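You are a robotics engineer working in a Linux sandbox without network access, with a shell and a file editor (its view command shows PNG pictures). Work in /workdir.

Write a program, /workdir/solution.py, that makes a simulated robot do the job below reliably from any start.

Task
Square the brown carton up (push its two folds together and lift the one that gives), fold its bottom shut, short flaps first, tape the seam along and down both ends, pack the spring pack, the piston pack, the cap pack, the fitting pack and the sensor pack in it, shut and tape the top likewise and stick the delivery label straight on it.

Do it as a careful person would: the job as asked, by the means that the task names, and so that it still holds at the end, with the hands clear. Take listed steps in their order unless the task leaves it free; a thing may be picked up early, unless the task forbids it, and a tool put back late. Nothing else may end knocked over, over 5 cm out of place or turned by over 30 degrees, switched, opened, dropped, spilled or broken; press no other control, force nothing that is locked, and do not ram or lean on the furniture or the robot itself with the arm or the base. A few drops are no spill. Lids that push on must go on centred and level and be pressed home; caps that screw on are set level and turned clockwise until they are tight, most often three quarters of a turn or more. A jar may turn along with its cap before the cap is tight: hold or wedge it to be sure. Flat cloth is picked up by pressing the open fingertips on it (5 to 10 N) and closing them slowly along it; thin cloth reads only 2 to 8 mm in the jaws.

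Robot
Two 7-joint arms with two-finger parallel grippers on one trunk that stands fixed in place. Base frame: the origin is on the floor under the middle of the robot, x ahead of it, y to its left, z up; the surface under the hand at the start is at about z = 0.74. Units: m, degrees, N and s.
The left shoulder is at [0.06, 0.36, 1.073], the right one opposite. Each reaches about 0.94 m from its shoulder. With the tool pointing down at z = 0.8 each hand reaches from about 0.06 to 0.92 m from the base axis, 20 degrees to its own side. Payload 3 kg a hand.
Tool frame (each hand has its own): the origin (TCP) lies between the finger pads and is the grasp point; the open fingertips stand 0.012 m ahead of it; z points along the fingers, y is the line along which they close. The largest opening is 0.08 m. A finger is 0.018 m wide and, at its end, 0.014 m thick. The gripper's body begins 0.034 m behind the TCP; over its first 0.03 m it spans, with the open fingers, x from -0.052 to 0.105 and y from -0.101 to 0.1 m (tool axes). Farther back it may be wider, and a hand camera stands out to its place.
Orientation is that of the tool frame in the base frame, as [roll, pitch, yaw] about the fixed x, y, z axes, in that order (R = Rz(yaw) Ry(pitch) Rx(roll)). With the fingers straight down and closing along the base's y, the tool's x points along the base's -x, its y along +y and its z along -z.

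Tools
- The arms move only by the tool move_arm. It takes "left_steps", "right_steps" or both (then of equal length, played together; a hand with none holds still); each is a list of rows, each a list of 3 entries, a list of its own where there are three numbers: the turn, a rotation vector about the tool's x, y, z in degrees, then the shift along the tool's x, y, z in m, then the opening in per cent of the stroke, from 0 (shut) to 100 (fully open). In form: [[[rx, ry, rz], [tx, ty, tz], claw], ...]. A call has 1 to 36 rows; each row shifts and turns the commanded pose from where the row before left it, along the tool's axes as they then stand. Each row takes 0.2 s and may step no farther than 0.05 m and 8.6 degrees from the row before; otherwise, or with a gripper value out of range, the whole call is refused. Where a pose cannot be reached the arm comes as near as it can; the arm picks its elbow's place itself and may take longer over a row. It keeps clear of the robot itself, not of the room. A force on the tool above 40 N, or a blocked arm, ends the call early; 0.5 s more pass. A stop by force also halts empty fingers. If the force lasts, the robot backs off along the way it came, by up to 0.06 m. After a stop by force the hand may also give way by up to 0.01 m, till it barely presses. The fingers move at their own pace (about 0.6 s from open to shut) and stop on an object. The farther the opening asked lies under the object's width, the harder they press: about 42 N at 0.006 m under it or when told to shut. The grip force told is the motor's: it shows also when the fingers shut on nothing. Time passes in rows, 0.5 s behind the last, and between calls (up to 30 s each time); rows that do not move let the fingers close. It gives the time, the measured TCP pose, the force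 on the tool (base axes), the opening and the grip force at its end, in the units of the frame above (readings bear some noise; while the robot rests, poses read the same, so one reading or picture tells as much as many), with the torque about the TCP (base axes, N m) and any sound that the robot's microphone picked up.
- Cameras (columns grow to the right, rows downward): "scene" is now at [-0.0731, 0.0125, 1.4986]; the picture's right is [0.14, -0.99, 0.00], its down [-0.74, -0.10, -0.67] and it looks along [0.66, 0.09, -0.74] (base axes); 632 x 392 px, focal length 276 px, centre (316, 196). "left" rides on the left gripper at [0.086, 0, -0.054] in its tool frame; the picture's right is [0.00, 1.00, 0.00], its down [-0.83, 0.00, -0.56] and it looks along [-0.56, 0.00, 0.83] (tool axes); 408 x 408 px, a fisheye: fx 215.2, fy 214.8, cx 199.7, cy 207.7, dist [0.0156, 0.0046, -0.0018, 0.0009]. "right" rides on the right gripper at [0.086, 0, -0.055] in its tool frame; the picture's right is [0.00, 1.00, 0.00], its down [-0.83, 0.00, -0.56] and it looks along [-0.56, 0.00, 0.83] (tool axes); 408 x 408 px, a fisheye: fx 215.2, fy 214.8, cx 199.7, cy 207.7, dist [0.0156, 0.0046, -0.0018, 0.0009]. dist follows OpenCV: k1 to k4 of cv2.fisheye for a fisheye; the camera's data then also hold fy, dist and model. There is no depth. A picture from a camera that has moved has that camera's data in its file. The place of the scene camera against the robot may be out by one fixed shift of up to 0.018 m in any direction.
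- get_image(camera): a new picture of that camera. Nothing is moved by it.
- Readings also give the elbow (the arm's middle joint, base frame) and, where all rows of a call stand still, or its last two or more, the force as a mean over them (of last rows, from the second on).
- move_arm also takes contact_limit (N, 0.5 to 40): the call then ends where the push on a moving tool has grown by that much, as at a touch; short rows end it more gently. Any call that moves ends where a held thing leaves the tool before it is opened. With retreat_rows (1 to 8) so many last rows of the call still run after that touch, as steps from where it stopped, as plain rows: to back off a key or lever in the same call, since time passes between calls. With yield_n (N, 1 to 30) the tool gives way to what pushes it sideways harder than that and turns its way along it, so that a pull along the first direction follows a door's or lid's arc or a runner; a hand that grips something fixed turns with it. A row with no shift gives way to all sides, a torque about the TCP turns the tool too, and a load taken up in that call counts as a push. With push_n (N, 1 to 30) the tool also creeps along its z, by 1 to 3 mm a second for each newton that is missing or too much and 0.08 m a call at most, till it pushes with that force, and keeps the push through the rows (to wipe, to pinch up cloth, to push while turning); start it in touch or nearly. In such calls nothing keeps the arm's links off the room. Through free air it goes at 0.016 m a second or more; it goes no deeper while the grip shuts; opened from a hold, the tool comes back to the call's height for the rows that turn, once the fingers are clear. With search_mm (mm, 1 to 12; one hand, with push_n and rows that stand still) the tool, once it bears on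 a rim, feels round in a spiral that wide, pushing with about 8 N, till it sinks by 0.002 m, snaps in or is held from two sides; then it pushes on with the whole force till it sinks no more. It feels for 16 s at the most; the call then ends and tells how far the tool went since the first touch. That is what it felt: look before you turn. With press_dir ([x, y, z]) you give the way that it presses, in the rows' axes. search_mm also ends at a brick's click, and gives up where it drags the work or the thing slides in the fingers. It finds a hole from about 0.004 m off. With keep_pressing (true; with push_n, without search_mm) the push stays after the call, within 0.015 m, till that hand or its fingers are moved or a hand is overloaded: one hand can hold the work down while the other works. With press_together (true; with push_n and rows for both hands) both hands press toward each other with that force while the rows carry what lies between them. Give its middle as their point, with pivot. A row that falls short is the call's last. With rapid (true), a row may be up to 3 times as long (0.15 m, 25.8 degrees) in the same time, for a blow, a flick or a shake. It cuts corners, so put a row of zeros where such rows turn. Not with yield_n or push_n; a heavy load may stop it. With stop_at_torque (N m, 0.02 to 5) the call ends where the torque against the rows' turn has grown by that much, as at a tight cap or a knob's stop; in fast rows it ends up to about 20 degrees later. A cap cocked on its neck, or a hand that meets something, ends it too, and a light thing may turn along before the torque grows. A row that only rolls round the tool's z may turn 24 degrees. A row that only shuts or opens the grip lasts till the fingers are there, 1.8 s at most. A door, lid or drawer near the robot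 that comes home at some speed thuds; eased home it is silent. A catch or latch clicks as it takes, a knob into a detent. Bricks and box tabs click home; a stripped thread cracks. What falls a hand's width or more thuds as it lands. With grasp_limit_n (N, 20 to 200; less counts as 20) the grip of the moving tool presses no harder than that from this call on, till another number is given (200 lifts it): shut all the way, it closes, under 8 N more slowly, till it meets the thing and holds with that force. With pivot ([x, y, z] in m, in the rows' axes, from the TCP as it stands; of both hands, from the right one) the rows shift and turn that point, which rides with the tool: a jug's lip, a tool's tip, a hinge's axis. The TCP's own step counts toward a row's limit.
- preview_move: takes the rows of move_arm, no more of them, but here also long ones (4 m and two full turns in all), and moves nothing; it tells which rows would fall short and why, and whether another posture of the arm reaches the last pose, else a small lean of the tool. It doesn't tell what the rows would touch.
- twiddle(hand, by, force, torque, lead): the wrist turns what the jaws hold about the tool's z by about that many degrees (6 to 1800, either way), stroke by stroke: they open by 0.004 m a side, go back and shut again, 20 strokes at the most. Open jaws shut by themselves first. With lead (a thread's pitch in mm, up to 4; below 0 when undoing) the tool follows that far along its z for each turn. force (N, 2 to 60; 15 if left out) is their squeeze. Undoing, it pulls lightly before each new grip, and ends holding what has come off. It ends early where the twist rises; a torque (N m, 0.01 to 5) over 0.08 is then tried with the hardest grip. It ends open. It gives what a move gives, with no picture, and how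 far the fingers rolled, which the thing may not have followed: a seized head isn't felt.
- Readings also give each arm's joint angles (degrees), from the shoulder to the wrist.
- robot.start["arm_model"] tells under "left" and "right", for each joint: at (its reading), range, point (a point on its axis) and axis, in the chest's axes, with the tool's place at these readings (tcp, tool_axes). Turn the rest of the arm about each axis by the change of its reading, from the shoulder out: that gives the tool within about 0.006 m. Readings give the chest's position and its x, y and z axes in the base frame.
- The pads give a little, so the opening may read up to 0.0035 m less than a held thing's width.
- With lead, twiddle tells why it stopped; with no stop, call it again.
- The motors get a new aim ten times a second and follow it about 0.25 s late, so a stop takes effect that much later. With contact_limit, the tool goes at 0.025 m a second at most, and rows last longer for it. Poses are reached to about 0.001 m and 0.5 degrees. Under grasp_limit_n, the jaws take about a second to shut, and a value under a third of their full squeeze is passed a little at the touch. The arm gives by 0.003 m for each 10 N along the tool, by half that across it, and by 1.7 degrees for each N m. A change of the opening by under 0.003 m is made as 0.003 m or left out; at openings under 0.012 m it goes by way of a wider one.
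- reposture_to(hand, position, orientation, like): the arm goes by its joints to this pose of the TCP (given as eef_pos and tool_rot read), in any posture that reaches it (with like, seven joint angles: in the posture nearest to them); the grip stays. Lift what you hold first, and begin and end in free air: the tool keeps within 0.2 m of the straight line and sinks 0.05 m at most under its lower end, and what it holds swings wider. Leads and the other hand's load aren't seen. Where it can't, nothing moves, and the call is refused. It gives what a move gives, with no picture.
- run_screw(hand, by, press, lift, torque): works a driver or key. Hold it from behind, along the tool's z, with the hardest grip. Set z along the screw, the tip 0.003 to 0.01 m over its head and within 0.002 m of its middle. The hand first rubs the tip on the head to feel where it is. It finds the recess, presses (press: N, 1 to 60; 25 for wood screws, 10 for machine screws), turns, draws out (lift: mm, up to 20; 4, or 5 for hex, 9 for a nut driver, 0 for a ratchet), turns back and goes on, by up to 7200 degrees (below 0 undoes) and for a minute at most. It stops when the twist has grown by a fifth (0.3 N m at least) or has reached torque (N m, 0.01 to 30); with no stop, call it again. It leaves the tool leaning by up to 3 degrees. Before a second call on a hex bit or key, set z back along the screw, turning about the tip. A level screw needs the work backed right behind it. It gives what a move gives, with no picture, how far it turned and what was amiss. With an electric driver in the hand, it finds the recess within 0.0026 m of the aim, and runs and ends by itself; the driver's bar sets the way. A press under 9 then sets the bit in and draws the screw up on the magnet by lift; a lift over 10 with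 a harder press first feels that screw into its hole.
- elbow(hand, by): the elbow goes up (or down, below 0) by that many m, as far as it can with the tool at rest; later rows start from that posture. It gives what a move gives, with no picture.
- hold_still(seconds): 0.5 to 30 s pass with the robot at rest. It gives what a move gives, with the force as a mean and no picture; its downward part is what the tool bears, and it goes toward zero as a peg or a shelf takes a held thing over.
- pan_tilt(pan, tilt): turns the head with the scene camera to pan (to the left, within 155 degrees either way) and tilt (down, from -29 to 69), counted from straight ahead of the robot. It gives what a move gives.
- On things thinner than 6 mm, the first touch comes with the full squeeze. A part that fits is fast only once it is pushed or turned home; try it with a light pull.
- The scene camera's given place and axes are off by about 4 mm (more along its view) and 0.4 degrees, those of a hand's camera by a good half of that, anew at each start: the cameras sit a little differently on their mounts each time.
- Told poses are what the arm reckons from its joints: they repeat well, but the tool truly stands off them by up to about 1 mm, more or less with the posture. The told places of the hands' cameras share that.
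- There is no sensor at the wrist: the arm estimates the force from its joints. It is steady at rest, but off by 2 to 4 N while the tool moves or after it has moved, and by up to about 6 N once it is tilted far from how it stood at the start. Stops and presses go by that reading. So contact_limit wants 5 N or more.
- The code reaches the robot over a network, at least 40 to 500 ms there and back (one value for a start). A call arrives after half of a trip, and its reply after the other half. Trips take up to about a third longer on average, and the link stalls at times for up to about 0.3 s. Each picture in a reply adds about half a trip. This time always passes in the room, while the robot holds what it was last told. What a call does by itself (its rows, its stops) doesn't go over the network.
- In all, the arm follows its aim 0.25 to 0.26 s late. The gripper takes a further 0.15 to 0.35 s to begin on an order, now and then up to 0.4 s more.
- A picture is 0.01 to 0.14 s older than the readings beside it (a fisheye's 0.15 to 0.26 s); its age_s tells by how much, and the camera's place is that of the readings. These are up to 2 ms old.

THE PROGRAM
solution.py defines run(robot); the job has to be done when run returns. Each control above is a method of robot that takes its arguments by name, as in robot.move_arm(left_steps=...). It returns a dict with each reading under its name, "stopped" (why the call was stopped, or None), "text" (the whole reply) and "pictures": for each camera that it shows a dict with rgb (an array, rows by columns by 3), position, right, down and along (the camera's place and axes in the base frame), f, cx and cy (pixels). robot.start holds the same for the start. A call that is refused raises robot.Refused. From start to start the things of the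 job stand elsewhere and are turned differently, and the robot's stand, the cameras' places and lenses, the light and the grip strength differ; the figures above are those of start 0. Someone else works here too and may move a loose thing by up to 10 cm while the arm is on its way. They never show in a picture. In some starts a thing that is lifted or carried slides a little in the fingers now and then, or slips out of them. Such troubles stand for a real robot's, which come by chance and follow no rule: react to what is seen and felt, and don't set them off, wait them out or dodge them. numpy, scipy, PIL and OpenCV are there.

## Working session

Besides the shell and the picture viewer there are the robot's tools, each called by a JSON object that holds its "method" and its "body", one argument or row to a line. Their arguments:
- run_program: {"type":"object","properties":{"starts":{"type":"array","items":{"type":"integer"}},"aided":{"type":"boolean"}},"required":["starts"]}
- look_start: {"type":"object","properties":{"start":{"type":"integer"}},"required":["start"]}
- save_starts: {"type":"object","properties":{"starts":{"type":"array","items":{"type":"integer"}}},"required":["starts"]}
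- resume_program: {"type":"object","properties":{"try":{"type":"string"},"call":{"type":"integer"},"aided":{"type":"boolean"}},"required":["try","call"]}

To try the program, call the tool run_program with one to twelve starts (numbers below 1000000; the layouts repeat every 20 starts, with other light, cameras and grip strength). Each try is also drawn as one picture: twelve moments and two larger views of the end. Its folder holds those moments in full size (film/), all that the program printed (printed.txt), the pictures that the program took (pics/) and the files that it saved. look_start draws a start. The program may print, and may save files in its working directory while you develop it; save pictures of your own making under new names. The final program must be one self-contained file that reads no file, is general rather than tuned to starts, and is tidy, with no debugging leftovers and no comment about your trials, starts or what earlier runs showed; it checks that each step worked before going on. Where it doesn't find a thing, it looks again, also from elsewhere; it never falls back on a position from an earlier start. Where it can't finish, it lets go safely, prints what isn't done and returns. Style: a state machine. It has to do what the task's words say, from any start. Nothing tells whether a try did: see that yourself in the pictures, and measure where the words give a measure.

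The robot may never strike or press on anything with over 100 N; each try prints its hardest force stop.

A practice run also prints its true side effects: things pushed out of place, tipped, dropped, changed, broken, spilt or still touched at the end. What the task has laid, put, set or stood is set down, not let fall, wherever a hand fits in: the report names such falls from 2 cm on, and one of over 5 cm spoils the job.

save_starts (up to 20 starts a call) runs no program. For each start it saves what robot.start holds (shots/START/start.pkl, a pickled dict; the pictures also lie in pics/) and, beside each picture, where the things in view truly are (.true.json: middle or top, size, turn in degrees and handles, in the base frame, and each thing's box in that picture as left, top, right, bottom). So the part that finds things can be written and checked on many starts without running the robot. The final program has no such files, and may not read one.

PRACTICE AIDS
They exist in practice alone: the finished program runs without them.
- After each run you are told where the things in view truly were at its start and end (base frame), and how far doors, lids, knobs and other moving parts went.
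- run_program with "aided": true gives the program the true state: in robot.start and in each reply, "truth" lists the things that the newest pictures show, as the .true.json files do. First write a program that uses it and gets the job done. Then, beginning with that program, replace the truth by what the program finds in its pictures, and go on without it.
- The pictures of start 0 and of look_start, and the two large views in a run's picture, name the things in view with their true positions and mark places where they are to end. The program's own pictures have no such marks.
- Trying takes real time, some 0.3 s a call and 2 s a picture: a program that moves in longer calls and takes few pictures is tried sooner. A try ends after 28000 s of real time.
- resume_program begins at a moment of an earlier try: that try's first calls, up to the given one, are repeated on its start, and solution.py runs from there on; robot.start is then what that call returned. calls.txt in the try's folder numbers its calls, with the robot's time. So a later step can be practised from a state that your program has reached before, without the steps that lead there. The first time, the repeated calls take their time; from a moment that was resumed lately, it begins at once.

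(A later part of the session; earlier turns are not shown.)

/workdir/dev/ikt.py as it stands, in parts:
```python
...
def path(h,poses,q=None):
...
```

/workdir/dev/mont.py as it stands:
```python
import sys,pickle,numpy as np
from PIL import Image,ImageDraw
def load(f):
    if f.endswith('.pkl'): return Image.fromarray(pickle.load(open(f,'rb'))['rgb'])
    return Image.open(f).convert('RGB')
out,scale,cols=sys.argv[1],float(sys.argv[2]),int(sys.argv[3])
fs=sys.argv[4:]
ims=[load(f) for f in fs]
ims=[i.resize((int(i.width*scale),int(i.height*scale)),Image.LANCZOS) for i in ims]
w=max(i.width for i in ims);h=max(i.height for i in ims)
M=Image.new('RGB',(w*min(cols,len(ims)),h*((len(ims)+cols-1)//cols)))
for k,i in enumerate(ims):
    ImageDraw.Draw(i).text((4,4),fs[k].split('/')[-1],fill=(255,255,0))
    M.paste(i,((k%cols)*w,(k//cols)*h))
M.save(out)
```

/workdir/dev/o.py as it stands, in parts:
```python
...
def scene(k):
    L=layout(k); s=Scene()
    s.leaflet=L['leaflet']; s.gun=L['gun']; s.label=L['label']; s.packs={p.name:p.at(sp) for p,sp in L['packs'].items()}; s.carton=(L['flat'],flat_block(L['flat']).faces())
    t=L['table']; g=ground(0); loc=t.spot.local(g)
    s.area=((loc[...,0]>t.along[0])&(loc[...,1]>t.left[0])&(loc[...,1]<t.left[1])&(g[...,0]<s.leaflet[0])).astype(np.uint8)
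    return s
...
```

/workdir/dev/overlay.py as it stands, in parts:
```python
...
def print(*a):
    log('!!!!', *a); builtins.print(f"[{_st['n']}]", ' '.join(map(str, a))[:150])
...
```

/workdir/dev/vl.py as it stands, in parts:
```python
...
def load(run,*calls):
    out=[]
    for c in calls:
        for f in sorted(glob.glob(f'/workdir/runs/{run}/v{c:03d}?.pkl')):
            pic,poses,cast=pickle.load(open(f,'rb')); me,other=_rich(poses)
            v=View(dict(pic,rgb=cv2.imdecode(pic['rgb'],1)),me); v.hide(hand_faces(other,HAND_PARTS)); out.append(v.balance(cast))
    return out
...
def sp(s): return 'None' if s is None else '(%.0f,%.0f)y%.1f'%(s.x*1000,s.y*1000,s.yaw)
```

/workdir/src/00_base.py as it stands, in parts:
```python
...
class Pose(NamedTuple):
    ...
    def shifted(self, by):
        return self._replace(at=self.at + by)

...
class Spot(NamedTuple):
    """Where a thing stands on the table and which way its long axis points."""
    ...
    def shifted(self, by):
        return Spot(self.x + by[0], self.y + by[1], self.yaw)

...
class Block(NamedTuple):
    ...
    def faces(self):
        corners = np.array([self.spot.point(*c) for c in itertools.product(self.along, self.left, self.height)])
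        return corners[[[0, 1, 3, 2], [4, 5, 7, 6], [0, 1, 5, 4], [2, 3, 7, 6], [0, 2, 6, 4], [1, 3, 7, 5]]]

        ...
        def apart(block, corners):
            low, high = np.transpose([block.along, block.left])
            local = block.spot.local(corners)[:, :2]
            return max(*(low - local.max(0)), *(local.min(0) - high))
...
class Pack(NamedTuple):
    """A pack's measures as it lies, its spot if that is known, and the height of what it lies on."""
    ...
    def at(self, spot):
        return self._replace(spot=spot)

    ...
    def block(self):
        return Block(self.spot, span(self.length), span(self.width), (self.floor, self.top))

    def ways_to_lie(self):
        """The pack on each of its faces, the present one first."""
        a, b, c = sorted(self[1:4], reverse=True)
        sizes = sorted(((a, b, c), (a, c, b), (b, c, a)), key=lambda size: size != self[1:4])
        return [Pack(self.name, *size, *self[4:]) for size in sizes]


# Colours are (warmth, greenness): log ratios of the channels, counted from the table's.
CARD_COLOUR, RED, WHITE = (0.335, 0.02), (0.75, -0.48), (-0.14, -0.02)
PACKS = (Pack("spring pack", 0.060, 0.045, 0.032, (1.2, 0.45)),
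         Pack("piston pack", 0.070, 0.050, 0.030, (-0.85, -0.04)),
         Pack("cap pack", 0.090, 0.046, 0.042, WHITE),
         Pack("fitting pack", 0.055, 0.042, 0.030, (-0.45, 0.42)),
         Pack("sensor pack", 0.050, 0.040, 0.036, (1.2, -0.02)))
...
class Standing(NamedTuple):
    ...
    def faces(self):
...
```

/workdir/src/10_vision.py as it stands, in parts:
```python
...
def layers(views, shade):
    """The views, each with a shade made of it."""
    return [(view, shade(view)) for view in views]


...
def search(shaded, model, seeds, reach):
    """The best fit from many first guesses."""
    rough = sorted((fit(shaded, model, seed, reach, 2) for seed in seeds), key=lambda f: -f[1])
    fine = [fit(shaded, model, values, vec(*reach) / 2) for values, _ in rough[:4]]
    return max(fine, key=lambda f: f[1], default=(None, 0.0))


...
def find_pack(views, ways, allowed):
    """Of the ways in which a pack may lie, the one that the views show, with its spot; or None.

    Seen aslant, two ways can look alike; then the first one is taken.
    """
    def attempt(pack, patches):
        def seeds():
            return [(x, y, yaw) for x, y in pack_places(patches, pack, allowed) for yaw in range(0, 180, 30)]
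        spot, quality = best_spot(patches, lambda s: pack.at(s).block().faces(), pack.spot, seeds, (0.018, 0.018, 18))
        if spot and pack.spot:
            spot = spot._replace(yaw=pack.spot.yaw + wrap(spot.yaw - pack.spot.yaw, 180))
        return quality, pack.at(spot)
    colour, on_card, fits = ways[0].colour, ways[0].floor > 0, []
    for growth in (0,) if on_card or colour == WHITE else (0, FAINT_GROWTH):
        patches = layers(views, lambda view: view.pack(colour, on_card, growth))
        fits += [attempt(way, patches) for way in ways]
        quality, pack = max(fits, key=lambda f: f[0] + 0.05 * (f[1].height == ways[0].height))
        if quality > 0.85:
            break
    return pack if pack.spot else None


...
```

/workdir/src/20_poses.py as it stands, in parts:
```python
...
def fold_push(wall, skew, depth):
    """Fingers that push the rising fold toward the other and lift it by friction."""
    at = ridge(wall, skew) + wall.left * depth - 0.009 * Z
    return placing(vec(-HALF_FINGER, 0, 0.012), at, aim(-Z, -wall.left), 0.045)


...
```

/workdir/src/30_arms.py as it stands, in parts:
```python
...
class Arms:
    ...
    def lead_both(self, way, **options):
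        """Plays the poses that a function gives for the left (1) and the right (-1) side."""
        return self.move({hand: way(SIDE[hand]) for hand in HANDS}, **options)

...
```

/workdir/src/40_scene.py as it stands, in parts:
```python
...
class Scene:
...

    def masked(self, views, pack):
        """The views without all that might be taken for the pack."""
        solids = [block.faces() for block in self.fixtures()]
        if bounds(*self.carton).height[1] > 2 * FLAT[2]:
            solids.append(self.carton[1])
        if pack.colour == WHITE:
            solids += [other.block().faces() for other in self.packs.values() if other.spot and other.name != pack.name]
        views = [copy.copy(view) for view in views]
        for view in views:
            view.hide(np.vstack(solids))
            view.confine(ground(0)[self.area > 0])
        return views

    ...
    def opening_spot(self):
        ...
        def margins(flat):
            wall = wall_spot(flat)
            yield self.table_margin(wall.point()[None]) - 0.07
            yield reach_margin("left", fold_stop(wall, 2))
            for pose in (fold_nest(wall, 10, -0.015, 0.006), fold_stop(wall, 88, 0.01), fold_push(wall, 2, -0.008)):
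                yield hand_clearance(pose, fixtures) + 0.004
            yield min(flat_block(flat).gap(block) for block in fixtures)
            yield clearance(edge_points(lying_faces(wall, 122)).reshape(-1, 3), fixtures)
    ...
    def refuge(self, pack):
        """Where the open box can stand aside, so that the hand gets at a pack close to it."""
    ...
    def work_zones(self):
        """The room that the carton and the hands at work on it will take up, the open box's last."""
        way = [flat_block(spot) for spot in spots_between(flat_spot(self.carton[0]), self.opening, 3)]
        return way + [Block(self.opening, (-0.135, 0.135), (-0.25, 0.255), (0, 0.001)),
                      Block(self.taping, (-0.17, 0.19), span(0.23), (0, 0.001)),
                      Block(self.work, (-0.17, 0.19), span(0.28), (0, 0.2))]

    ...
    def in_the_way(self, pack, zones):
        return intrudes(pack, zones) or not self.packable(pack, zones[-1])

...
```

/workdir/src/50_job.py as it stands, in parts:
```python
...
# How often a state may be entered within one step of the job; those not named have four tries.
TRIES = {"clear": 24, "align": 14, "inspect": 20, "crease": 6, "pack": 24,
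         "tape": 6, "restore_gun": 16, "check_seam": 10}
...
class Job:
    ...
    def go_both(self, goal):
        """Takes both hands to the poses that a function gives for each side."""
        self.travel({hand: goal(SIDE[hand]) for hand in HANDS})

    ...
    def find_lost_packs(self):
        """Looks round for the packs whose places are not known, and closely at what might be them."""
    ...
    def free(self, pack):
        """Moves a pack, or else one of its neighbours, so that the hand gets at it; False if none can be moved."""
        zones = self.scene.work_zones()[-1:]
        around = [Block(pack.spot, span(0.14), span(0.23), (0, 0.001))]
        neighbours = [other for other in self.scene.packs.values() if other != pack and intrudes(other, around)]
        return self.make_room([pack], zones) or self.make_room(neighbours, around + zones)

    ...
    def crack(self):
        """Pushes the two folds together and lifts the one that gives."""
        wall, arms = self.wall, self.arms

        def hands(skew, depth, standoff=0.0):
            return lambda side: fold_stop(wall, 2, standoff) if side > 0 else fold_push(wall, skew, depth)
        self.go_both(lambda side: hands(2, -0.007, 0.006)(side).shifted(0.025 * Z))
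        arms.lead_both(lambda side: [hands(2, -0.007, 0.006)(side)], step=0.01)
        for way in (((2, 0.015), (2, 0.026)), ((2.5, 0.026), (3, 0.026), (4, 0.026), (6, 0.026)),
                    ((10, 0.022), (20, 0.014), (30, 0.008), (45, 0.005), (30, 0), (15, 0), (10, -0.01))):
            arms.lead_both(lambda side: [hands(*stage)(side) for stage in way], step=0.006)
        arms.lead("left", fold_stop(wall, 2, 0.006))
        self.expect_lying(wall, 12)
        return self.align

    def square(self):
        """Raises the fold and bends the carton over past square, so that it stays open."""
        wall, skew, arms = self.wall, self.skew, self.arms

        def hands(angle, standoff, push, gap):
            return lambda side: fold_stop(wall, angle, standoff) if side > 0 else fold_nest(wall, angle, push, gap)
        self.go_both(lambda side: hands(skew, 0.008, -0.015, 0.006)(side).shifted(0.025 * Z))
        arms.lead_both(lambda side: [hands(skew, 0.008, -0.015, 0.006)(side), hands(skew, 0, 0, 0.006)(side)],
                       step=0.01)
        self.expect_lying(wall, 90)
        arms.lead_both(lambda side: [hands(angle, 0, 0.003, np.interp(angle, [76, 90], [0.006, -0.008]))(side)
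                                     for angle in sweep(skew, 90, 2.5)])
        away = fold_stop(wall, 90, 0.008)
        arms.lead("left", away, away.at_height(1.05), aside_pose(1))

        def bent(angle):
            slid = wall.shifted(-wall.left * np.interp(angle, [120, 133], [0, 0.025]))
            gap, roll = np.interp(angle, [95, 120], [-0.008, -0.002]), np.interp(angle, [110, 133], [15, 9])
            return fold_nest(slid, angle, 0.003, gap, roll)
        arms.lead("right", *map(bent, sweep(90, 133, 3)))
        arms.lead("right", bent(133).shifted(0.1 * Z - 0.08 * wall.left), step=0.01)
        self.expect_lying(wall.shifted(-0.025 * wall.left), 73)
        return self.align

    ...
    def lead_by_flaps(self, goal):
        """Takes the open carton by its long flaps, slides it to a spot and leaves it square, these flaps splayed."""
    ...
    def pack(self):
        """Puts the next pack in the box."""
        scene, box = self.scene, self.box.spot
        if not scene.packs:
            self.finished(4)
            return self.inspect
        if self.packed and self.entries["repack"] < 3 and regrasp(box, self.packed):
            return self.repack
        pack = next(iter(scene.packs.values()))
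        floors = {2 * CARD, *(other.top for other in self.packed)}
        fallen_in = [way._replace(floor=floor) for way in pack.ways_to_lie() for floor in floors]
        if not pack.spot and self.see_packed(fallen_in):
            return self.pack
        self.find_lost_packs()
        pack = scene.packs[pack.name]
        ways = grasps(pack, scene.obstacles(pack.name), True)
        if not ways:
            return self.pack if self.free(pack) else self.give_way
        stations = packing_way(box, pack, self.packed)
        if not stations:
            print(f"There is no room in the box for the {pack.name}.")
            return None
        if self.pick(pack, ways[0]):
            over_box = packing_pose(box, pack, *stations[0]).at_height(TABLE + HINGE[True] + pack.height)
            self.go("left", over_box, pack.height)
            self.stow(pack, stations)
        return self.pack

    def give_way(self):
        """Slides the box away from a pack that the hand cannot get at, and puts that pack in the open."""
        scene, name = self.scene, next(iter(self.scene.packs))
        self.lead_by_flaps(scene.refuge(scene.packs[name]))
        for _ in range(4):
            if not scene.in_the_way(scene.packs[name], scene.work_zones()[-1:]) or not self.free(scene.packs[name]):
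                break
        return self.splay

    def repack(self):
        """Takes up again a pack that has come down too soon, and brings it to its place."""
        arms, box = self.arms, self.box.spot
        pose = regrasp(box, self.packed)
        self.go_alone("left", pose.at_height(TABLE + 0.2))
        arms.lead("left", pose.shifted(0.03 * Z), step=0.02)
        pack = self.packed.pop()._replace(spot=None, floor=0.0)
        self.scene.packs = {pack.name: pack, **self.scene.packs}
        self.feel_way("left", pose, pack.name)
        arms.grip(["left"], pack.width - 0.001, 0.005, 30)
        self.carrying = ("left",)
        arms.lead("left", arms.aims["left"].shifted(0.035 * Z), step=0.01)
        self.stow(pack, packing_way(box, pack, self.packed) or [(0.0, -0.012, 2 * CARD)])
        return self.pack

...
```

{"method": "resume_program", "body": {
  "try": "083_start211",
  "call": 326,
  "aided": true
}}

```text
start 211: the program ran to its end; ended at 1041 s after 156 calls; force stops 0; side effects: none; picture: runs/086_start211/film.png
truly, at the start (base frame, m): brown carton middle [0.645, -0.217, 0.742], turned -78.0 degrees; spring pack middle [0.521, -0.013, 0.756], turned 171.0 degrees; brown carton inside top [0.601, -0.226, 0.823], turned -78.0 degrees; piston pack middle [0.497, 0.163, 0.755], turned 98.0 degrees; cap pack middle [0.623, 0.024, 0.761], turned -65.0 degrees; fitting pack middle [0.819, -0.119, 0.755], turned -100.0 degrees; sensor pack middle [0.644, 0.116, 0.758], turned 93.0 degrees; delivery label middle [0.772, 0.035, 0.815], turned -90.0 degrees; label feeder middle [0.798, 0.035, 0.777], turned -90.0 degrees; brown carton back bottom flap middle [0.589, -0.392, 0.751], turned to 0.0 degrees (shut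 90.0, open 0.0); brown carton front bottom flap middle [0.555, -0.236, 0.742], turned to 0.0 degrees (shut 90.0, open 0.0); brown carton left bottom flap middle [0.551, -0.195, 0.748], turned to 0.0 degrees (shut 90.0, open 0.0); brown carton back wall middle [0.678, -0.373, 0.751], turned to 178.0 degrees (shut 90.0, open 0.0); brown carton left wall middle [0.636, -0.177, 0.748], turned to 2.0 degrees (shut 90.0, open 0.0); brown carton back top flap middle [0.767, -0.354, 0.751], turned to 0.0 degrees (shut 90.0, open 0.0); brown carton front top flap middle [0.734, -0.197, 0.742], turned to 0.0 degrees (shut 90.0, open 0.0)
truly, at the end (base frame, m): brown carton middle [0.56, -0.421, 0.792], turned -179.0 degrees; spring pack middle [0.461, -0.348, 0.764], turned -89.0 degrees; brown carton inside top [0.559, -0.339, 0.748], turned -179.0 degrees; piston pack middle [0.511, -0.35, 0.762], turned -89.0 degrees; cap pack middle [0.575, -0.349, 0.765], turned 90.0 degrees; fitting pack middle [0.733, -0.084, 0.755], turned -123.0 degrees; sensor pack middle [0.644, 0.116, 0.758], turned 93.0 degrees; delivery label middle [0.772, 0.035, 0.815], turned -90.0 degrees; label feeder middle [0.798, 0.035, 0.777], turned -90.0 degrees; brown carton back top flap middle [0.557, -0.229, 0.873], turned to -44.9 degrees (shut 90.0, open 0.0); brown carton back wall middle [0.558, -0.258, 0.793], turned to 90.2 degrees (shut 90.0, open 0.0); brown carton front top flap middle [0.56, -0.444, 0.877], turned to -33.3 degrees (shut 90.0, open 0.0); brown carton back bottom flap middle [0.558, -0.298, 0.742], turned to 89.8 degrees (shut 90.0, open 0.0); brown carton left wall middle [0.681, -0.338, 0.793], turned to 89.8 degrees (shut 90.0, open 0.0); brown carton left bottom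 flap middle [0.64, -0.338, 0.746], turned to 89.7 degrees (shut 90.0, open 0.0); brown carton left top flap middle [0.682, -0.338, 0.88], turned to -1.4 degrees (shut 90.0, open 0.0)
truly, parts that move: brown carton back bottom flap turns from 90 (shut) to 0 (open) degrees: 0 at the start, -89.6 to 90.3 on the way, 89.8 at the end; brown carton front bottom flap turns from 90 (shut) to 0 (open) degrees: 0 at the start, -90.5 to 90.3 on the way, 89.9 at the end; brown carton left bottom flap turns from 90 (shut) to 0 (open) degrees: 0 at the start, 0 to 90.5 on the way, 89.7 at the end; brown carton back wall turns from 90 (shut) to 0 (open) degrees: 178 at the start, 46.1 to 178 on the way, 90.2 at the end; brown carton left wall turns from 90 (shut) to 0 (open) degrees: 2 at the start, 2 to 133.9 on the way, 89.8 at the end; brown carton back top flap turns from 90 (shut) to 0 (open) degrees: 0 at the start, -89.5 to 1.2 on the way, -44.9 at the end; brown carton front top flap turns from 90 (shut) to 0 (open) degrees: 0 at the start, -87.1 to 2.9 on the way, -33.3 at the end; brown carton left top flap turns from 90 (shut) to 0 (open) degrees: 0 at the start, -1.6 to 0 on the way, -1.4 at the end
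[358] Trouble in state give_way: stopped in row 1 (left hand): the held thing left the tool; the commanded pose is now the measured one
[404] Trouble in state give_way: the fingers found nothing to press on
[443] Trouble in state give_way: the fingers found nothing to press on
[482] HALT the fingers found nothing to press on
[482] halted
[482] real 1554 s
```

```bash
cd /workdir && ./lg 086_start211 | cut -c1-230 | head -120
```

```text
# /workdir/runs/086_start211
==== pack (call 326, real 1079 s)
==== give_way (call 326, real 1081 s)
327 750s go_both>travel:2330 L(491,-79,1140) R(493,-286,1140) C=(578,-264,792)y-180t90 spring=(479,-191,763)y-89 piston=(529,-193,762)y-89 cap=(593,-192,765)y90 fitting=(753,-105,755)y-99 sensor=(644,116,758)y93 delivery_label=(77
     C_right_wall=90 C_right_B=90
 SEE carton (577,-182)y0.4 (88.7,-42.5,-39.6,1.4,0.7) q0.95
331 756s go_both>travel:2330 L(613,-30,919) R(541,-332,924)
332 759s lead_by_flaps:2330 L(612,-61,886) R(541,-303,889)
333 761s grip>jaws:2330 L(612,-60,886) o3.2/35N R(541,-303,889) o3.1/35N
334 765s lead_by_flaps:2330 L(594,-219,886)F(2,2,3) o3.2/35N R(524,-461,889)F(-4,-0,0) miss2/0 o3.2/35N C=(561,-422,792)y-179t90 spring=(462,-350,763)y-89 piston=(512,-352,762)y-89 cap=(576,-350,764)y90 C_front_T=-39
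335 767s lead_by_flaps>jaws:2330 L(594,-219,886) R(524,-461,889) miss3/0 C=(559,-423,792)y-179t90 piston=(510,-353,762)y-89 cap=(574,-351,765)y90
336 768s lead_by_flaps:2330 L(593,-178,931) R(524,-499,936) miss2/0
337 774s go_both>travel:2332 L(716,-92,906) R(498,-501,1102) miss3/1 label_feeder=(798,35,777)y-90 C_left_B=90
338 775s drag>see_pack:2332 L(716,-93,906)
 SEE fitting pack (756,-106)y79.4 0.03
341 778s drag>press:2332 L(716,-93,791)
342 780s drag>press:2332 L(718,-92,776) miss7/0 STOP row 1 (left hand): touchi
343 781s drag>press:2332 L(718,-92,775)F(-2,1,4) miss3/0
344 782s make_room>drag:2332 L(683,-93,775)F(0,-0,6) miss3/1 fitting=(719,-105,755)y-100
345 784s make_room>drag:2332 L(682,-92,902)
346 785s drag>see_pack:2332 L(682,-92,902)
 SEE fitting pack (721,-107)y79.0 0.03
349 790s go_both>travel:2332 L(721,-106,897) R(500,-499,1100)
350 791s pick>see_pack:2332 L(721,-107,897)
 SEE fitting pack (721,-107)y80.5 0.03
353 794s restage>pick:2332 L(721,-107,798)
354 796s pick>feel_way:2332 L(722,-108,766)
355 798s grip>jaws:2332 L(721,-108,766) o41.8/28N fitting=(721,-105,755)y-100
356 799s restage>pick:2332 L(721,-108,787)
357 800s go>travel:2332 L(722,-108,797) miss226/2 o0.0/27N q(46,72,-30,51,57,61,89) STOP row 1 (left hand): the held thing left the tool
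!!!! Trouble in state give_way: row 1 (left hand): the held thing left the tool
359 802s release:1735 L(723,-97,825) o0.0/27N R(500,-500,1100)
360 806s go>travel:1735 L(500,259,1100) red_tape_gun=(642,-625,769)y6
361 808s go>travel:1735 R(500,-500,1100)
362 809s go>travel:1735 L(500,259,1100)
==== inspect (call 362, real 1175 s)
363 813s go_both>travel:2032 L(473,-238,1140) R(473,-443,1140)
 SEE carton (559,-343)y0.5 (89.1,-44.0,-37.1,-2.2,1.0) q0.97
==== splay (call 366, real 1183 s)
367 816s go_both>travel:1996 L(472,-241,1140) R(473,-448,1140)
 SEE carton (559,-343)y0.4 (89.2,-44.1,-36.9,-1.1,0.9) q0.97
371 822s go_both>travel:1996 L(594,-188,918) R(525,-488,926)
372 825s lead_by_flaps:1996 L(593,-220,885) R(525,-461,890)
373 827s grip>jaws:1996 L(594,-219,885) o3.2/35N R(525,-461,890) o3.1/35N C_back_T=-44 C_front_T=-38
374 832s lead_by_flaps:1996 L(614,-57,886) o3.2/35N R(546,-298,891) o3.1/35N C=(580,-261,792)y-180t89 spring=(482,-187,764)y-90t1 piston=(531,-190,763)y-89t1 cap=(595,-188,765)y90t1 fitting=(732,-85,755)y-122
375 834s lead_by_flaps>jaws:1996 L(614,-57,886) R(546,-297,890)
376 835s lead_by_flaps:1996 L(614,-15,928) R(546,-334,937)
==== inspect (call 376, real 1221 s)
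377 838s go_both>travel:2032 L(493,-76,1140) R(493,-284,1141)
 SEE carton (580,-179)y0.1 (88.7,-44.6,-35.2,0.8,0.8) q0.95
==== pack (call 380, real 1230 s)
381 846s go_both>travel:2310 L(580,-149,990) R(500,-500,1100)
 SEE fitting pack None None
384 851s look_round>travel:2312 L(570,120,1101) R(570,-280,1100)
 SEE fitting pack (732,-85)y59.1 0.042
==== give_way (call 387, real 1251 s)
388 860s go_both>travel:2330 L(493,-76,1141) R(493,-283,1140)
 SEE carton (580,-179)y0.1 (88.8,-44.7,-35.0,0.9,1.1) q0.95
392 866s go_both>travel:2330 L(616,-24,917) R(545,-320,928)
393 868s lead_by_flaps:2330 L(616,-56,885) R(544,-294,891)
394 871s grip>jaws:2330 L(616,-56,885) o3.2/35N R(544,-295,891) o3.1/35N C_front_T=-35
395 875s lead_by_flaps:2330 L(594,-216,885) o3.2/35N R(525,-456,891)F(-4,-0,-0) o3.2/35N C=(560,-420,792)y-179t90 spring=(461,-348,764)y-89 piston=(511,-350,762)y-89 cap=(574,-348,765)y90
396 877s lead_by_flaps>jaws:2330 L(593,-216,885) R(525,-456,891)
397 878s lead_by_flaps:2330 L(594,-173,928) R(524,-490,940)
398 885s go_both>travel:2332 L(690,-85,918) R(500,-500,1099)
399 886s drag>see_pack:2332 L(690,-85,918)
 SEE fitting pack (730,-79)y59.1 0.042
402 890s drag>press:2332 L(689,-79,802)
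403 891s drag>press:2332 L(690,-79,780)
!!!! Trouble in state give_way: the fingers found nothing to press on
405 893s release:1735 L(684,-79,808) R(500,-501,1099)
406 897s go>travel:1735 L(500,261,1099)
407 898s go>travel:1735 R(500,-500,1099)
408 900s go>travel:1735 L(501,260,1099)
==== inspect (call 408, real 1318 s)
409 903s go_both>travel:2032 L(473,-237,1140) R(473,-444,1139)
 SEE carton (559,-341)y0.5 (89.1,-45.9,-33.2,-1.6,0.8) q0.98
==== splay (call 412, real 1327 s)
413 907s go_both>travel:1996 L(470,-238,1140) R(473,-446,1140)
 SEE carton (559,-341)y0.6 (89.3,-45.8,-33.0,-1.4,1.1) q0.98
417 913s go_both>travel:1996 L(592,-184,915) R(525,-479,931)
418 915s lead_by_flaps:1996 L(593,-217,883) R(526,-455,893)
419 918s grip>jaws:1996 L(593,-216,883) o3.2/35N R(526,-455,893) o3.1/35N C_back_T=-45
420 922s lead_by_flaps:1996 L(614,-55,884) o3.2/35N R(547,-293,893) o3.1/34N C=(580,-259,792)y-180t89 spring=(482,-186,764)y-89t1 piston=(531,-188,763)y-89t1 cap=(595,-187,765)y90 C_front_T=-32
421 924s lead_by_flaps>jaws:1996 L(614,-55,884) R(547,-293,893)
422 925s lead_by_flaps:1996 L(614,-12,925) R(547,-326,944)
==== inspect (call 422, real 1364 s)
423 929s go_both>travel:2032 L(494,-75,1140) R(493,-282,1141)
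 SEE carton (580,-180)y0.1 (88.9,-47.0,-30.9,0.8,1.0) q0.96
==== pack (call 426, real 1373 s)
==== give_way (call 426, real 1374 s)
427 933s go_both>travel:2330 L(492,-77,1139) R(493,-284,1140)
 SEE carton (580,-180)y0.1 (88.9,-46.8,-31.2,1.1,0.9) q0.96
431 939s go_both>travel:2330 L(614,-20,914) R(544,-316,931)
432 942s lead_by_flaps:2330 L(614,-53,884) miss2/0 R(543,-292,893)
433 944s grip>jaws:2330 L(614,-53,883) miss2/0 o3.2/36N R(543,-292,894) o3.2/35N
434 949s lead_by_flaps:2330 L(593,-214,883) o3.2/35N R(525,-453,894) o3.2/34N C=(561,-420,792)y-179t90 spring=(463,-348,764)y-89 piston=(512,-350,762)y-89 cap=(576,-348,765)y91
435 950s lead_by_flaps>jaws:2330 L(593,-214,884) miss2/0 R(526,-453,894)
436 952s lead_by_flaps:2330 L(593,-170,925) miss2/0 R(525,-484,945)
437 958s go_both>travel:2332 L(688,-78,917) miss2/1 R(500,-502,1100)
438 959s drag>see_pack:2332 L(688,-78,918) miss2/1
 SEE fitting pack (731,-79)y58.5 0.042
441 963s drag>press:2332 L(689,-79,803)
442 964s drag>press:2332 L(689,-78,780)
!!!! Trouble in state give_way: the fingers found nothing to press on
444 966s release:1735 L(683,-79,810) R(500,-502,1099)
445 970s go>travel:1735 L(501,261,1101)
446 971s go>travel:1735 R(500,-502,1099)
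447 973s go>travel:1735 L(501,261,1101)
==== inspect (call 447, real 1443 s)
448 977s go_both>travel:2032 L(474,-235,1141) R(474,-445,1140)
 SEE carton (560,-341)y0.7 (89.3,-47.2,-30.8,-0.3,0.9) q0.98
==== splay (call 451, real 1453 s)
452 981s go_both>travel:1996 L(471,-239,1140) R(474,-446,1140)
 SEE carton (560,-341)y0.7 (89.4,-46.9,-31.1,-0.3,0.9) q0.99
456 987s go_both>travel:1996 L(592,-182,915) R(525,-477,932)
457 990s lead_by_flaps:1996 L(594,-215,883) R(525,-453,894)
458 992s grip>jaws:1996 L(593,-214,883) o3.2/35N R(525,-453,894) miss2/0 o3.1/35N
459 997s lead_by_flaps:1996 L(613,-53,883) o3.2/35N R(543,-291,894)F(0,-4,4) miss3/1 o3.2/35N C=(579,-259,792)y-180t90 spring=(481,-185,764)y-89t1 piston=(530,-188,762)y-89t1 cap=(594,-186,765)y90
460 1000s lead_by_flaps>jaws:1996 L(613,-54,883) R(544,-292,893) miss2/1
```

```bash
cd /workdir
grep -lE "(spring|piston|cap|fitting|sensor)=\([0-9,-]+\)y-?[0-9]+t(8[5-9]|9[0-5])" runs/*/log.txt; grep -E "SEE (spring pack .* 0.0(45|6)|piston pack .* 0.0(5|7)|cap pack .* 0.0(46|9)|fitting pack .* 0.0(42|55)|sensor pack .* 0.0(4|5))$" runs/*/log.txt | cut -c1-100
cat > /tmp/a.py <<'E'
exec(open('/workdir/dev/vl.py').read())
run='086_start211'; print(sorted(os.path.basename(f) for f in glob.glob(f'runs/{run}/v*')) if 0 else '')
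for calls in ((386,387),(400,),(439,)):
    vs=load(run,*calls)
    for g in (0,15):
        out=str(calls)+' %d views g%d'%(len(vs),g)
        for way in PACKS[3].at(Spot(.732,-.084,58)).ways_to_lie():
            patches=layers(vs,lambda w:w.pack(way.colour,False,g))
            vals,q=search(patches,lambda *a:way.at(Spot(*a)).block().faces(),[way.spot],(.018,.018,18))
            out+='  h%.0f %s q%.2f'%(way.height*1000,sp(Spot(*vals)),q)
        print(out)
E
ls runs/086_start211/v*.pkl | tr '\n' ' ' | sed 's/runs.086_start211.//g'; python3 /tmp/a.py; python3 dev/mont.py /tmp/m.jpg 1 3 runs/086_start211/f{340,400,439}*pack*.jpg
```

```text
runs/055_start7/log.txt:   SEE sensor pack (529,24)y170.6 0.04
runs/055_start7/log.txt:   SEE sensor pack (529,25)y170.9 0.04
runs/055_start7/log.txt:   SEE sensor pack (561,290)y170.4 0.04
runs/072_start43/log.txt:   SEE sensor pack (759,312)y167.3 0.04
runs/078_start60/log.txt:   SEE sensor pack (776,309)y85.0 0.04
runs/078_start69/log.txt:   SEE sensor pack (732,-3)y93.7 0.04
runs/081_start82/log.txt:   SEE sensor pack (805,71)y72.4 0.04
runs/086_start211/log.txt:   SEE fitting pack (732,-85)y59.1 0.042
runs/086_start211/log.txt:   SEE fitting pack (730,-79)y59.1 0.042
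runs/086_start211/log.txt:   SEE fitting pack (731,-79)y58.5 0.042
runs/086_start211/log.txt:   SEE fitting pack (731,-79)y58.5 0.042
v330l.pkl v330r.pkl v340l.pkl v348l.pkl v352l.pkl v366l.pkl v366r.pkl v370l.pkl v370r.pkl v380l.pkl v380r.pkl v383l.pkl v387l.pkl v387r.pkl v391l.pkl v391r.pkl v401l.pkl v412l.pkl v412r.pkl v416l.pkl v416r.pkl v426l.pkl v426r.pkl v430l.pkl v430r.pkl v440l.pkl v451l.pkl v451r.pkl v455l.pkl v455r.pkl v465l.pkl v465r.pkl v469l.pkl v469r.pkl v479l.pkl 
(386, 387) 2 views g0  h30 (746,-95)y58.3 q0.26  h42 (741,-92)y57.7 q0.27  h55 (745,-86)y58.1 q0.20
(386, 387) 2 views g15  h30 (734,-87)y56.1 q0.44  h42 (731,-84)y56.6 q0.46  h55 (721,-71)y56.1 q0.27Traceback (most recent call last):
  File "/tmp/a.py", line 9, in <module>
    vals,q=search(patches,lambda *a:way.at(Spot(*a)).block().faces(),[way.spot],(.018,.018,18))
           ~~~~~~^^^^^^^^^^^^^^^^^^^^^^^^^^^^^^^^^^^^^^^^^^^^^^^^^^^^^^^^^^^^^^^^^^^^^^^^^^^^^^
  File "10_vision", line 276, in search
  File "10_vision", line 276, in <genexpr>
  File "10_vision", line 256, in fit
ValueError: not enough values to unpack (expected 3, got 0)
Traceback (most recent call last):
  File "/workdir/dev/mont.py", line 8, in <module>
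    ims=[load(f) for f in fs]
         ~~~~^^^
  File "/workdir/dev/mont.py", line 5, in load
    return Image.open(f).convert('RGB')
           ~~~~~~~~~~^^^
FileNotFoundError: [Errno 2] No such file or directory: 'runs/086_start211/f400*pack*.jpg'
```

```bash
cd /workdir && sed -i 's/((386,387),(400,),(439,))/((387,),(401,),(440,),(340,),(348,),(352,))/; s/way in PACKS\[3\].at(Spot(.732,-.084,58))/way in PACKS[3].at(Spot(.732,-.084,58) if calls[0]>380 else Spot(.755 if calls[0]==340 else .72,-.105,80))/' /tmp/a.py; python3 /tmp/a.py; python3 dev/mont.py /tmp/m.jpg 1 3 runs/086_start211/f{340,401,440}*pack*fit*.jpg
```

```text
(387,) 2 views g0  h30 (746,-95)y58.3 q0.26  h42 (741,-92)y57.7 q0.27  h55 (745,-86)y58.1 q0.20
(387,) 2 views g15  h30 (734,-87)y56.1 q0.44  h42 (731,-84)y56.6 q0.46  h55 (721,-71)y56.1 q0.27
(401,) 1 views g0  h30 (732,-82)y58.7 q0.93  h42 (730,-79)y59.1 q0.91  h55 (730,-74)y65.4 q0.75
(401,) 1 views g15  h30 (732,-82)y58.7 q1.00  h42 (730,-78)y57.4 q0.91  h55 (730,-72)y60.6 q0.76
(440,) 1 views g0  h30 (733,-81)y56.7 q0.87  h42 (731,-79)y58.5 q0.87  h55 (731,-74)y66.7 q0.68
(440,) 1 views g15  h30 (733,-81)y58.1 q1.00  h42 (731,-77)y56.5 q0.97  h55 (730,-72)y61.9 q0.73
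(340,) 1 views g0  h30 (756,-106)y79.4 q1.00  h42 (754,-108)y81.2 q0.72  h55 (749,-113)y79.5 q0.83
(340,) 1 views g15  h30 (756,-107)y79.2 q1.00  h42 (753,-110)y84.0 q0.70  h55 (749,-113)y79.3 q0.80
(348,) 1 views g0  h30 (721,-107)y79.0 q0.96  h42 (719,-107)y80.6 q0.72  h55 (714,-113)y78.8 q0.84
(348,) 1 views g15  h30 (721,-107)y78.1 q1.00  h42 (719,-109)y83.9 q0.67  h55 (714,-113)y79.0 q0.82
(352,) 1 views g0  h30 (721,-107)y80.5 q0.99  h42 (725,-109)y80.8 q0.42  h55 (723,-113)y81.1 q0.65
(352,) 1 views g15  h30 (721,-107)y80.0 q1.00  h42 (725,-110)y80.2 q0.57  h55 (724,-113)y80.7 q0.63
```

View /tmp/m.jpg

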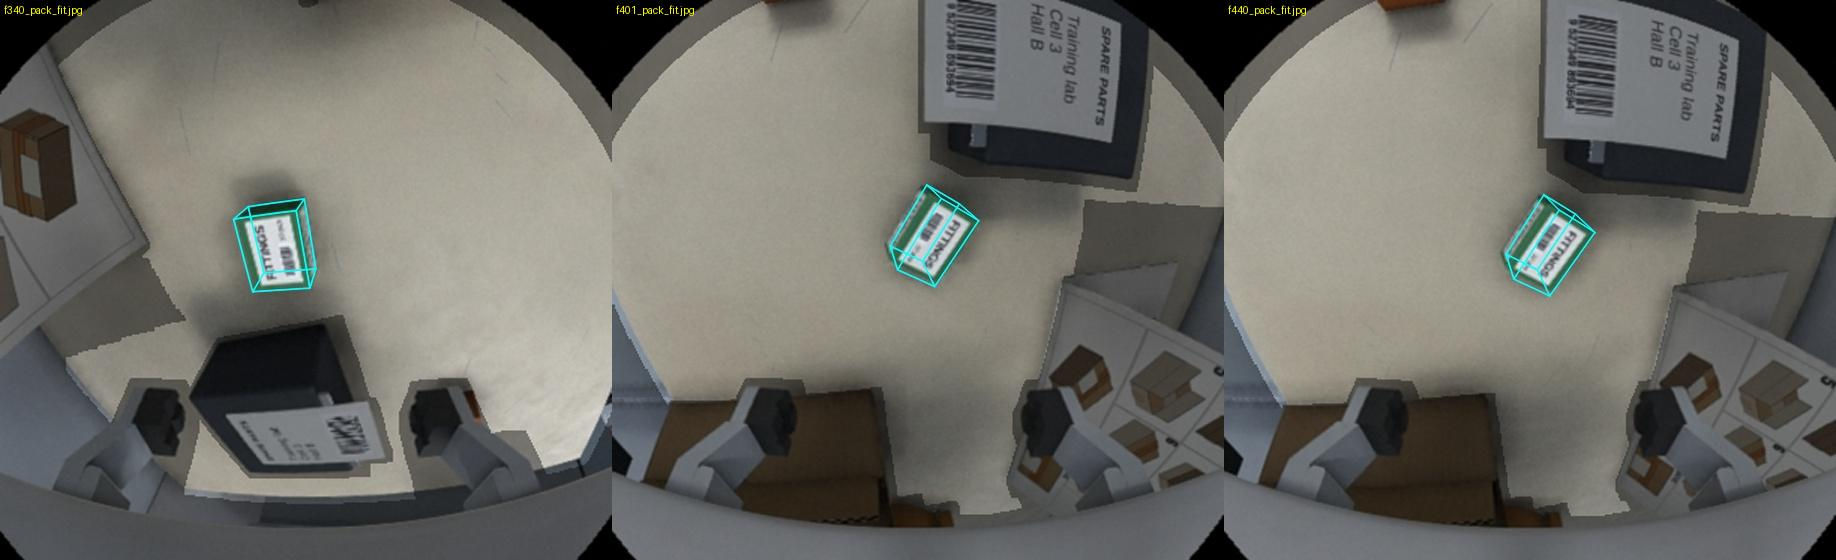

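```bash
cd /workdir && cat > /tmp/e.py <<'E'
import sys; sys.path.insert(0,'dev'); from ed import *
cut('base','    def ways_to_lie(self):','\n\n# Colours are','''    def ways_to_lie(self):
        """The pack on each of its faces, the largest first."""
        a, b, c = sorted(self[1:4], reverse=True)
        return [Pack(self.name, *size, *self[4:]) for size in ((a, b, c), (a, c, b), (b, c, a))]
''')
sub('vision','f[0] + 0.05 * (f[1].height == ways[0].height)','f[0] + 0.1 * (f[1].height == ways[0].height)')
cut('job','    def give_way(self):','    def repack(self):','''    def give_way(self):
        """Slides the box away from the next pack, which the hand cannot get at."""
        self.lead_by_flaps(self.scene.refuge(self.scene.next_pack()))
        return self.retrieve

    def retrieve(self):
        """Brings that pack into the open, a step each time; then the box goes back."""
        self.find_lost_packs()
        pack = self.scene.next_pack()
        if self.scene.in_the_way(pack, self.scene.work_zones()[-1:]) and self.free(pack):
            return self.retrieve
        return self.splay

''')
sub('job','pack = next(iter(scene.packs.values()))','pack = scene.next_pack()')
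sub('job','''"crease": 6, "pack": 24,''','''"crease": 6, "pack": 24, "retrieve": 10,''')
sub('scene','''    def masked(self, views, pack):''','''    def next_pack(self):
        return next(iter(self.packs.values()))

    def masked(self, views, pack):''')
E
python3 /tmp/e.py && grep -n "TRIES = " -A6 src/50_job.py && ./build resume=083_start211:326 trouble=4 halt="name=='crease'"
```

```text
9:TRIES = {"clear": 24, "align": 14, "inspect": 20, "crease": 6, "pack": 24, "retrieve": 10,
10-         "tape": 6, "restore_gun": 16, "check_seam": 10}
11-# The state with which to go on after trouble; those not named begin anew themselves.
12-FALLBACK = {"crack": "align", "square": "align", "stand": "align",
13-            "crease": "inspect", "shut": "inspect", "pack": "inspect", "repack": "inspect", "give_way": "inspect",
14-            "tape": "restore_gun", "label": "check_label"}
15-
['align', 'check_label', 'check_seam', 'clear', 'crack', 'crease', 'give_way', 'inspect', 'label', 'pack', 'repack', 'restore_gun', 'retrieve', 'shut', 'splay', 'square', 'stand', 'survey', 'tape', 'turn_over']
```

{"method": "resume_program", "body": {
  "try": "083_start211",
  "call": 326,
  "aided": true
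}}

```text
start 211: the program ran to its end; ended at 898 s after 87 calls; force stops 0; side effects: none; picture: runs/087_start211/film.png
truly, at the start (base frame, m): brown carton middle [0.645, -0.217, 0.742], turned -78.0 degrees; spring pack middle [0.521, -0.013, 0.756], turned 171.0 degrees; brown carton inside top [0.601, -0.226, 0.823], turned -78.0 degrees; piston pack middle [0.497, 0.163, 0.755], turned 98.0 degrees; cap pack middle [0.623, 0.024, 0.761], turned -65.0 degrees; fitting pack middle [0.819, -0.119, 0.755], turned -100.0 degrees; sensor pack middle [0.644, 0.116, 0.758], turned 93.0 degrees; delivery label middle [0.772, 0.035, 0.815], turned -90.0 degrees; label feeder middle [0.798, 0.035, 0.777], turned -90.0 degrees; brown carton back bottom flap middle [0.589, -0.392, 0.751], turned to 0.0 degrees (shut 90.0, open 0.0); brown carton front bottom flap middle [0.555, -0.236, 0.742], turned to 0.0 degrees (shut 90.0, open 0.0); brown carton left bottom flap middle [0.551, -0.195, 0.748], turned to 0.0 degrees (shut 90.0, open 0.0); brown carton back wall middle [0.678, -0.373, 0.751], turned to 178.0 degrees (shut 90.0, open 0.0); brown carton left wall middle [0.636, -0.177, 0.748], turned to 2.0 degrees (shut 90.0, open 0.0); brown carton back top flap middle [0.767, -0.354, 0.751], turned to 0.0 degrees (shut 90.0, open 0.0); brown carton front top flap middle [0.734, -0.197, 0.742], turned to 0.0 degrees (shut 90.0, open 0.0)
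truly, at the end (base frame, m): brown carton middle [0.582, -0.261, 0.792], turned -179.0 degrees; spring pack middle [0.484, -0.188, 0.763], turned -89.0 degrees; brown carton inside top [0.581, -0.179, 0.748], turned -179.0 degrees; piston pack middle [0.533, -0.19, 0.762], turned -89.0 degrees; cap pack middle [0.597, -0.189, 0.765], turned 90.0 degrees; fitting pack middle [0.536, -0.192, 0.792], turned -90.0 degrees; sensor pack middle [0.596, -0.189, 0.804], turned 91.0 degrees; delivery label middle [0.772, 0.035, 0.815], turned -90.0 degrees; brown carton front top flap middle [0.582, -0.286, 0.875], turned to -37.8 degrees (shut 90.0, open 0.0); brown carton right top flap middle [0.459, -0.18, 0.88], turned to 0.0 degrees (shut 90.0, open 0.0); brown carton back top flap middle [0.58, -0.069, 0.872], turned to -44.3 degrees (shut 90.0, open 0.0); brown carton left top flap middle [0.704, -0.178, 0.88], turned to -1.4 degrees (shut 90.0, open 0.0); brown carton back wall middle [0.58, -0.097, 0.793], turned to 90.2 degrees (shut 90.0, open 0.0); brown carton right wall middle [0.459, -0.18, 0.792], turned to 89.8 degrees (shut 90.0, open 0.0); brown carton right bottom flap middle [0.5, -0.18, 0.745], turned to 89.7 degrees (shut 90.0, open 0.0); brown carton front bottom flap middle [0.581, -0.22, 0.742], turned to 90.0 degrees (shut 90.0, open 0.0)
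truly, parts that move: brown carton back bottom flap turns from 90 (shut) to 0 (open) degrees: 0 at the start, 0 to 90 on the way, 89.9 at the end; brown carton front bottom flap turns from 90 (shut) to 0 (open) degrees: 0 at the start, 0 to 90 on the way, 90 at the end; brown carton left bottom flap turns from 90 (shut) to 0 (open) degrees: 0 at the start, 0 to 89.7 on the way, 89.7 at the end; brown carton back wall turns from 90 (shut) to 0 (open) degrees: 178 at the start, 90.1 to 178 on the way, 90.2 at the end; brown carton left wall turns from 90 (shut) to 0 (open) degrees: 2 at the start, 2 to 89.9 on the way, 89.8 at the end; brown carton back top flap turns from 90 (shut) to 0 (open) degrees: 0 at the start, -44.5 to 0 on the way, -44.3 at the end; brown carton front top flap turns from 90 (shut) to 0 (open) degrees: 0 at the start, -41.1 to 0 on the way, -37.8 at the end; brown carton left top flap turns from 90 (shut) to 0 (open) degrees: -1.5 at the start, -1.5 to -1.4 on the way, -1.4 at the end
[413] halted
[413] real 244 s
```

```bash
cd /workdir; ./st 087_start211; grep -h -A9 "==== crack" runs/083_start204/log.txt | cut -c1-250; echo; for f in runs/08[13]_*/log.txt; do echo $f $(grep -A5 -m1 "==== crack" $f | sed -n 4,5p | grep -oE "[LR]\([0-9,-]+\)F\([0-9,-]+\)" | sed 's/([0-9,-]*)F//' | tr '\n' ' ') $(grep -c "==== crack" $f); done
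```

```text
runs/087_start211:  pack:326 give_way:326 retrieve:336,348,363 splay:363 pack:377,393,409 crease:413
==== crack (call 43, real 162 s)
44 84s  go_both>travel:1900 L(590,96,778) R(602,-336,780) 
45 86s  :1901 L(591,95,759)F(-2,3,13) miss6/0 R(601,-335,756) 
46 87s  :1904 L(593,99,758)F(-3,24,16) miss11/1 R(602,-317,756)F(0,-34,0) miss14/1 q(22,34,-15,126,21,22,-101) 
47 89s  :1904 L(593,100,758)F(-3,25,16) miss12/1 R(602,-316,767)F(2,-30,-3) miss13/1 q(22,33,-15,126,20,23,-100) 
48 93s  :1904 L(593,100,759)F(-1,-0,4) miss12/1 R(603,-302,858) miss79/1 q(27,20,-20,128,11,33,-93) STOP stopped in row 19 (right hand): the force on the tool passed its limit at 40 N (the readings are from after th 
49 -1s get_image scene :2504 
!!!! Trouble in state crack: stopped in row 19 (right hand): the force on the tool passed its limit at 40 N (the readings are from after the stop); the commanded pose is now the measured one
50 94s  release:1696 L(594,100,788) R(603,-301,888) 
51 99s  go>travel:1696 L(499,261,1099) 
--
==== crack (call 57, real 207 s)
58 111s  go_both>travel:1900 L(593,102,778) R(604,-330,780) miss2/0 
59 112s  :1901 L(593,102,753) R(604,-330,756) miss2/0 
60 114s  :1904 L(594,107,752)F(-1,24,4) miss12/1 q(12,40,13,114,-19,28,-50) R(604,-310,756)F(0,-26,1) miss12/1 q(31,36,-22,124,31,24,-107) 
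61 116s  :1904 L(594,107,752)F(-1,25,4) miss12/1 q(12,40,13,114,-19,28,-50) R(604,-309,767)F(1,-24,0) miss12/1 C_left_wall=6 C_back_wall=174
62 124s  :1904 L(593,96,754) R(604,-326,786) miss2/0 C_left_wall=11 C_back_wall=169
63 125s  :1904 L(593,96,754) R(604,-332,779) miss2/0 
64 126s  :1905 L(593,101,753) 
==== align (call 64, real 242 s)
65 129s  see_lying>see_carton>go_both>travel:1879 L(506,67,1140) R(511,-141,1141) 

runs/081_start103/log.txt L(-2,23,5) R(2,-27,2) L(-2,24,5) R(2,-28,3) 1
runs/081_start108/log.txt L(-3,26,6) R(2,-29,1) L(-3,26,6) R(2,-29,1) 1
runs/081_start121/log.txt L(-1,24,4) R(-1,-27,-0) L(-1,24,4) R(-1,-25,-0) 1
runs/081_start82/log.txt L(-4,24,4) R(2,-28,-2) L(-4,25,4) R(4,-25,0) 1
runs/081_start85/log.txt L(0,25,5) R(-0,-30,-1) L(0,26,5) R(-0,-29,-0) 1
runs/081_start86/log.txt L(-3,26,6) R(2,-30,0) L(-2,26,6) R(2,-29,2) 1
runs/081_start87/log.txt L(-4,23,7) R(7,-29,2) L(-5,24,7) R(5,-28,2) 1
runs/081_start92/log.txt L(0,20,2) R(-4,-26,2) L(2,22,1) R(-2,-24,1) 1
runs/081_start94/log.txt L(-2,26,6) R(4,-30,0) L(-2,26,6) R(5,-30,1) 1
runs/081_start96/log.txt L(-2,22,5) R(2,-29,-0) L(-2,23,5) R(2,-29,0) 1
runs/081_start98/log.txt L(0,24,5) R(-0,-28,0) L(0,24,5) R(-2,-25,0) 1
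runs/081_start99/log.txt L(-4,24,8) R(1,-27,1) L(-3,24,7) R(3,-27,2) 1
runs/083_start202/log.txt L(0,26,7) R(3,-31,1) L(1,26,7) R(3,-29,2) 1
runs/083_start204/log.txt L(-3,24,16) R(0,-34,0) L(-3,25,16) R(2,-30,-3) 2
runs/083_start205/log.txt L(1,25,6) R(-1,-26,-1) L(2,26,6) R(0,-27,-1) 1
runs/083_start211/log.txt L(-3,24,8) R(3,-30,1) L(-3,25,8) R(5,-28,1) 1
```

```bash
cd /workdir && cat > /tmp/e.py <<'E'
import sys; sys.path.insert(0,'dev'); from ed import *
sub('job','''        self.go_both(lambda side: hands(2, -0.007, 0.006)(side).shifted(0.025 * Z))
        arms.lead_both(lambda side: [hands(2, -0.007, 0.006)(side)], step=0.01)
''','''        apart = hands(2, -0.011, 0.011)
        self.go_both(lambda side: apart(side).shifted(0.025 * Z))
        arms.lead_both(lambda side: [apart(side)], step=0.01)
''')
sub('job','''        self.go_both(lambda side: hands(skew, 0.008, -0.015, 0.006)(side).shifted(0.025 * Z))
        arms.lead_both(lambda side: [hands(skew, 0.008, -0.015, 0.006)(side), hands(skew, 0, 0, 0.006)(side)],
                       step=0.01)
''','''        apart = hands(skew, 0.012, -0.015, 0.006)
        self.go_both(lambda side: apart(side).shifted(0.025 * Z))
        arms.lead_both(lambda side: [apart(side), hands(skew, 0, 0, 0.006)(side)], step=0.01)
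''')
sub('scene','fold_push(wall, 2, -0.008)','fold_push(wall, 2, -0.011)')
E
python3 /tmp/e.py && ./build trouble=12
```

```text
['align', 'check_label', 'check_seam', 'clear', 'crack', 'crease', 'give_way', 'inspect', 'label', 'pack', 'repack', 'restore_gun', 'retrieve', 'shut', 'splay', 'square', 'stand', 'survey', 'tape', 'turn_over']
```

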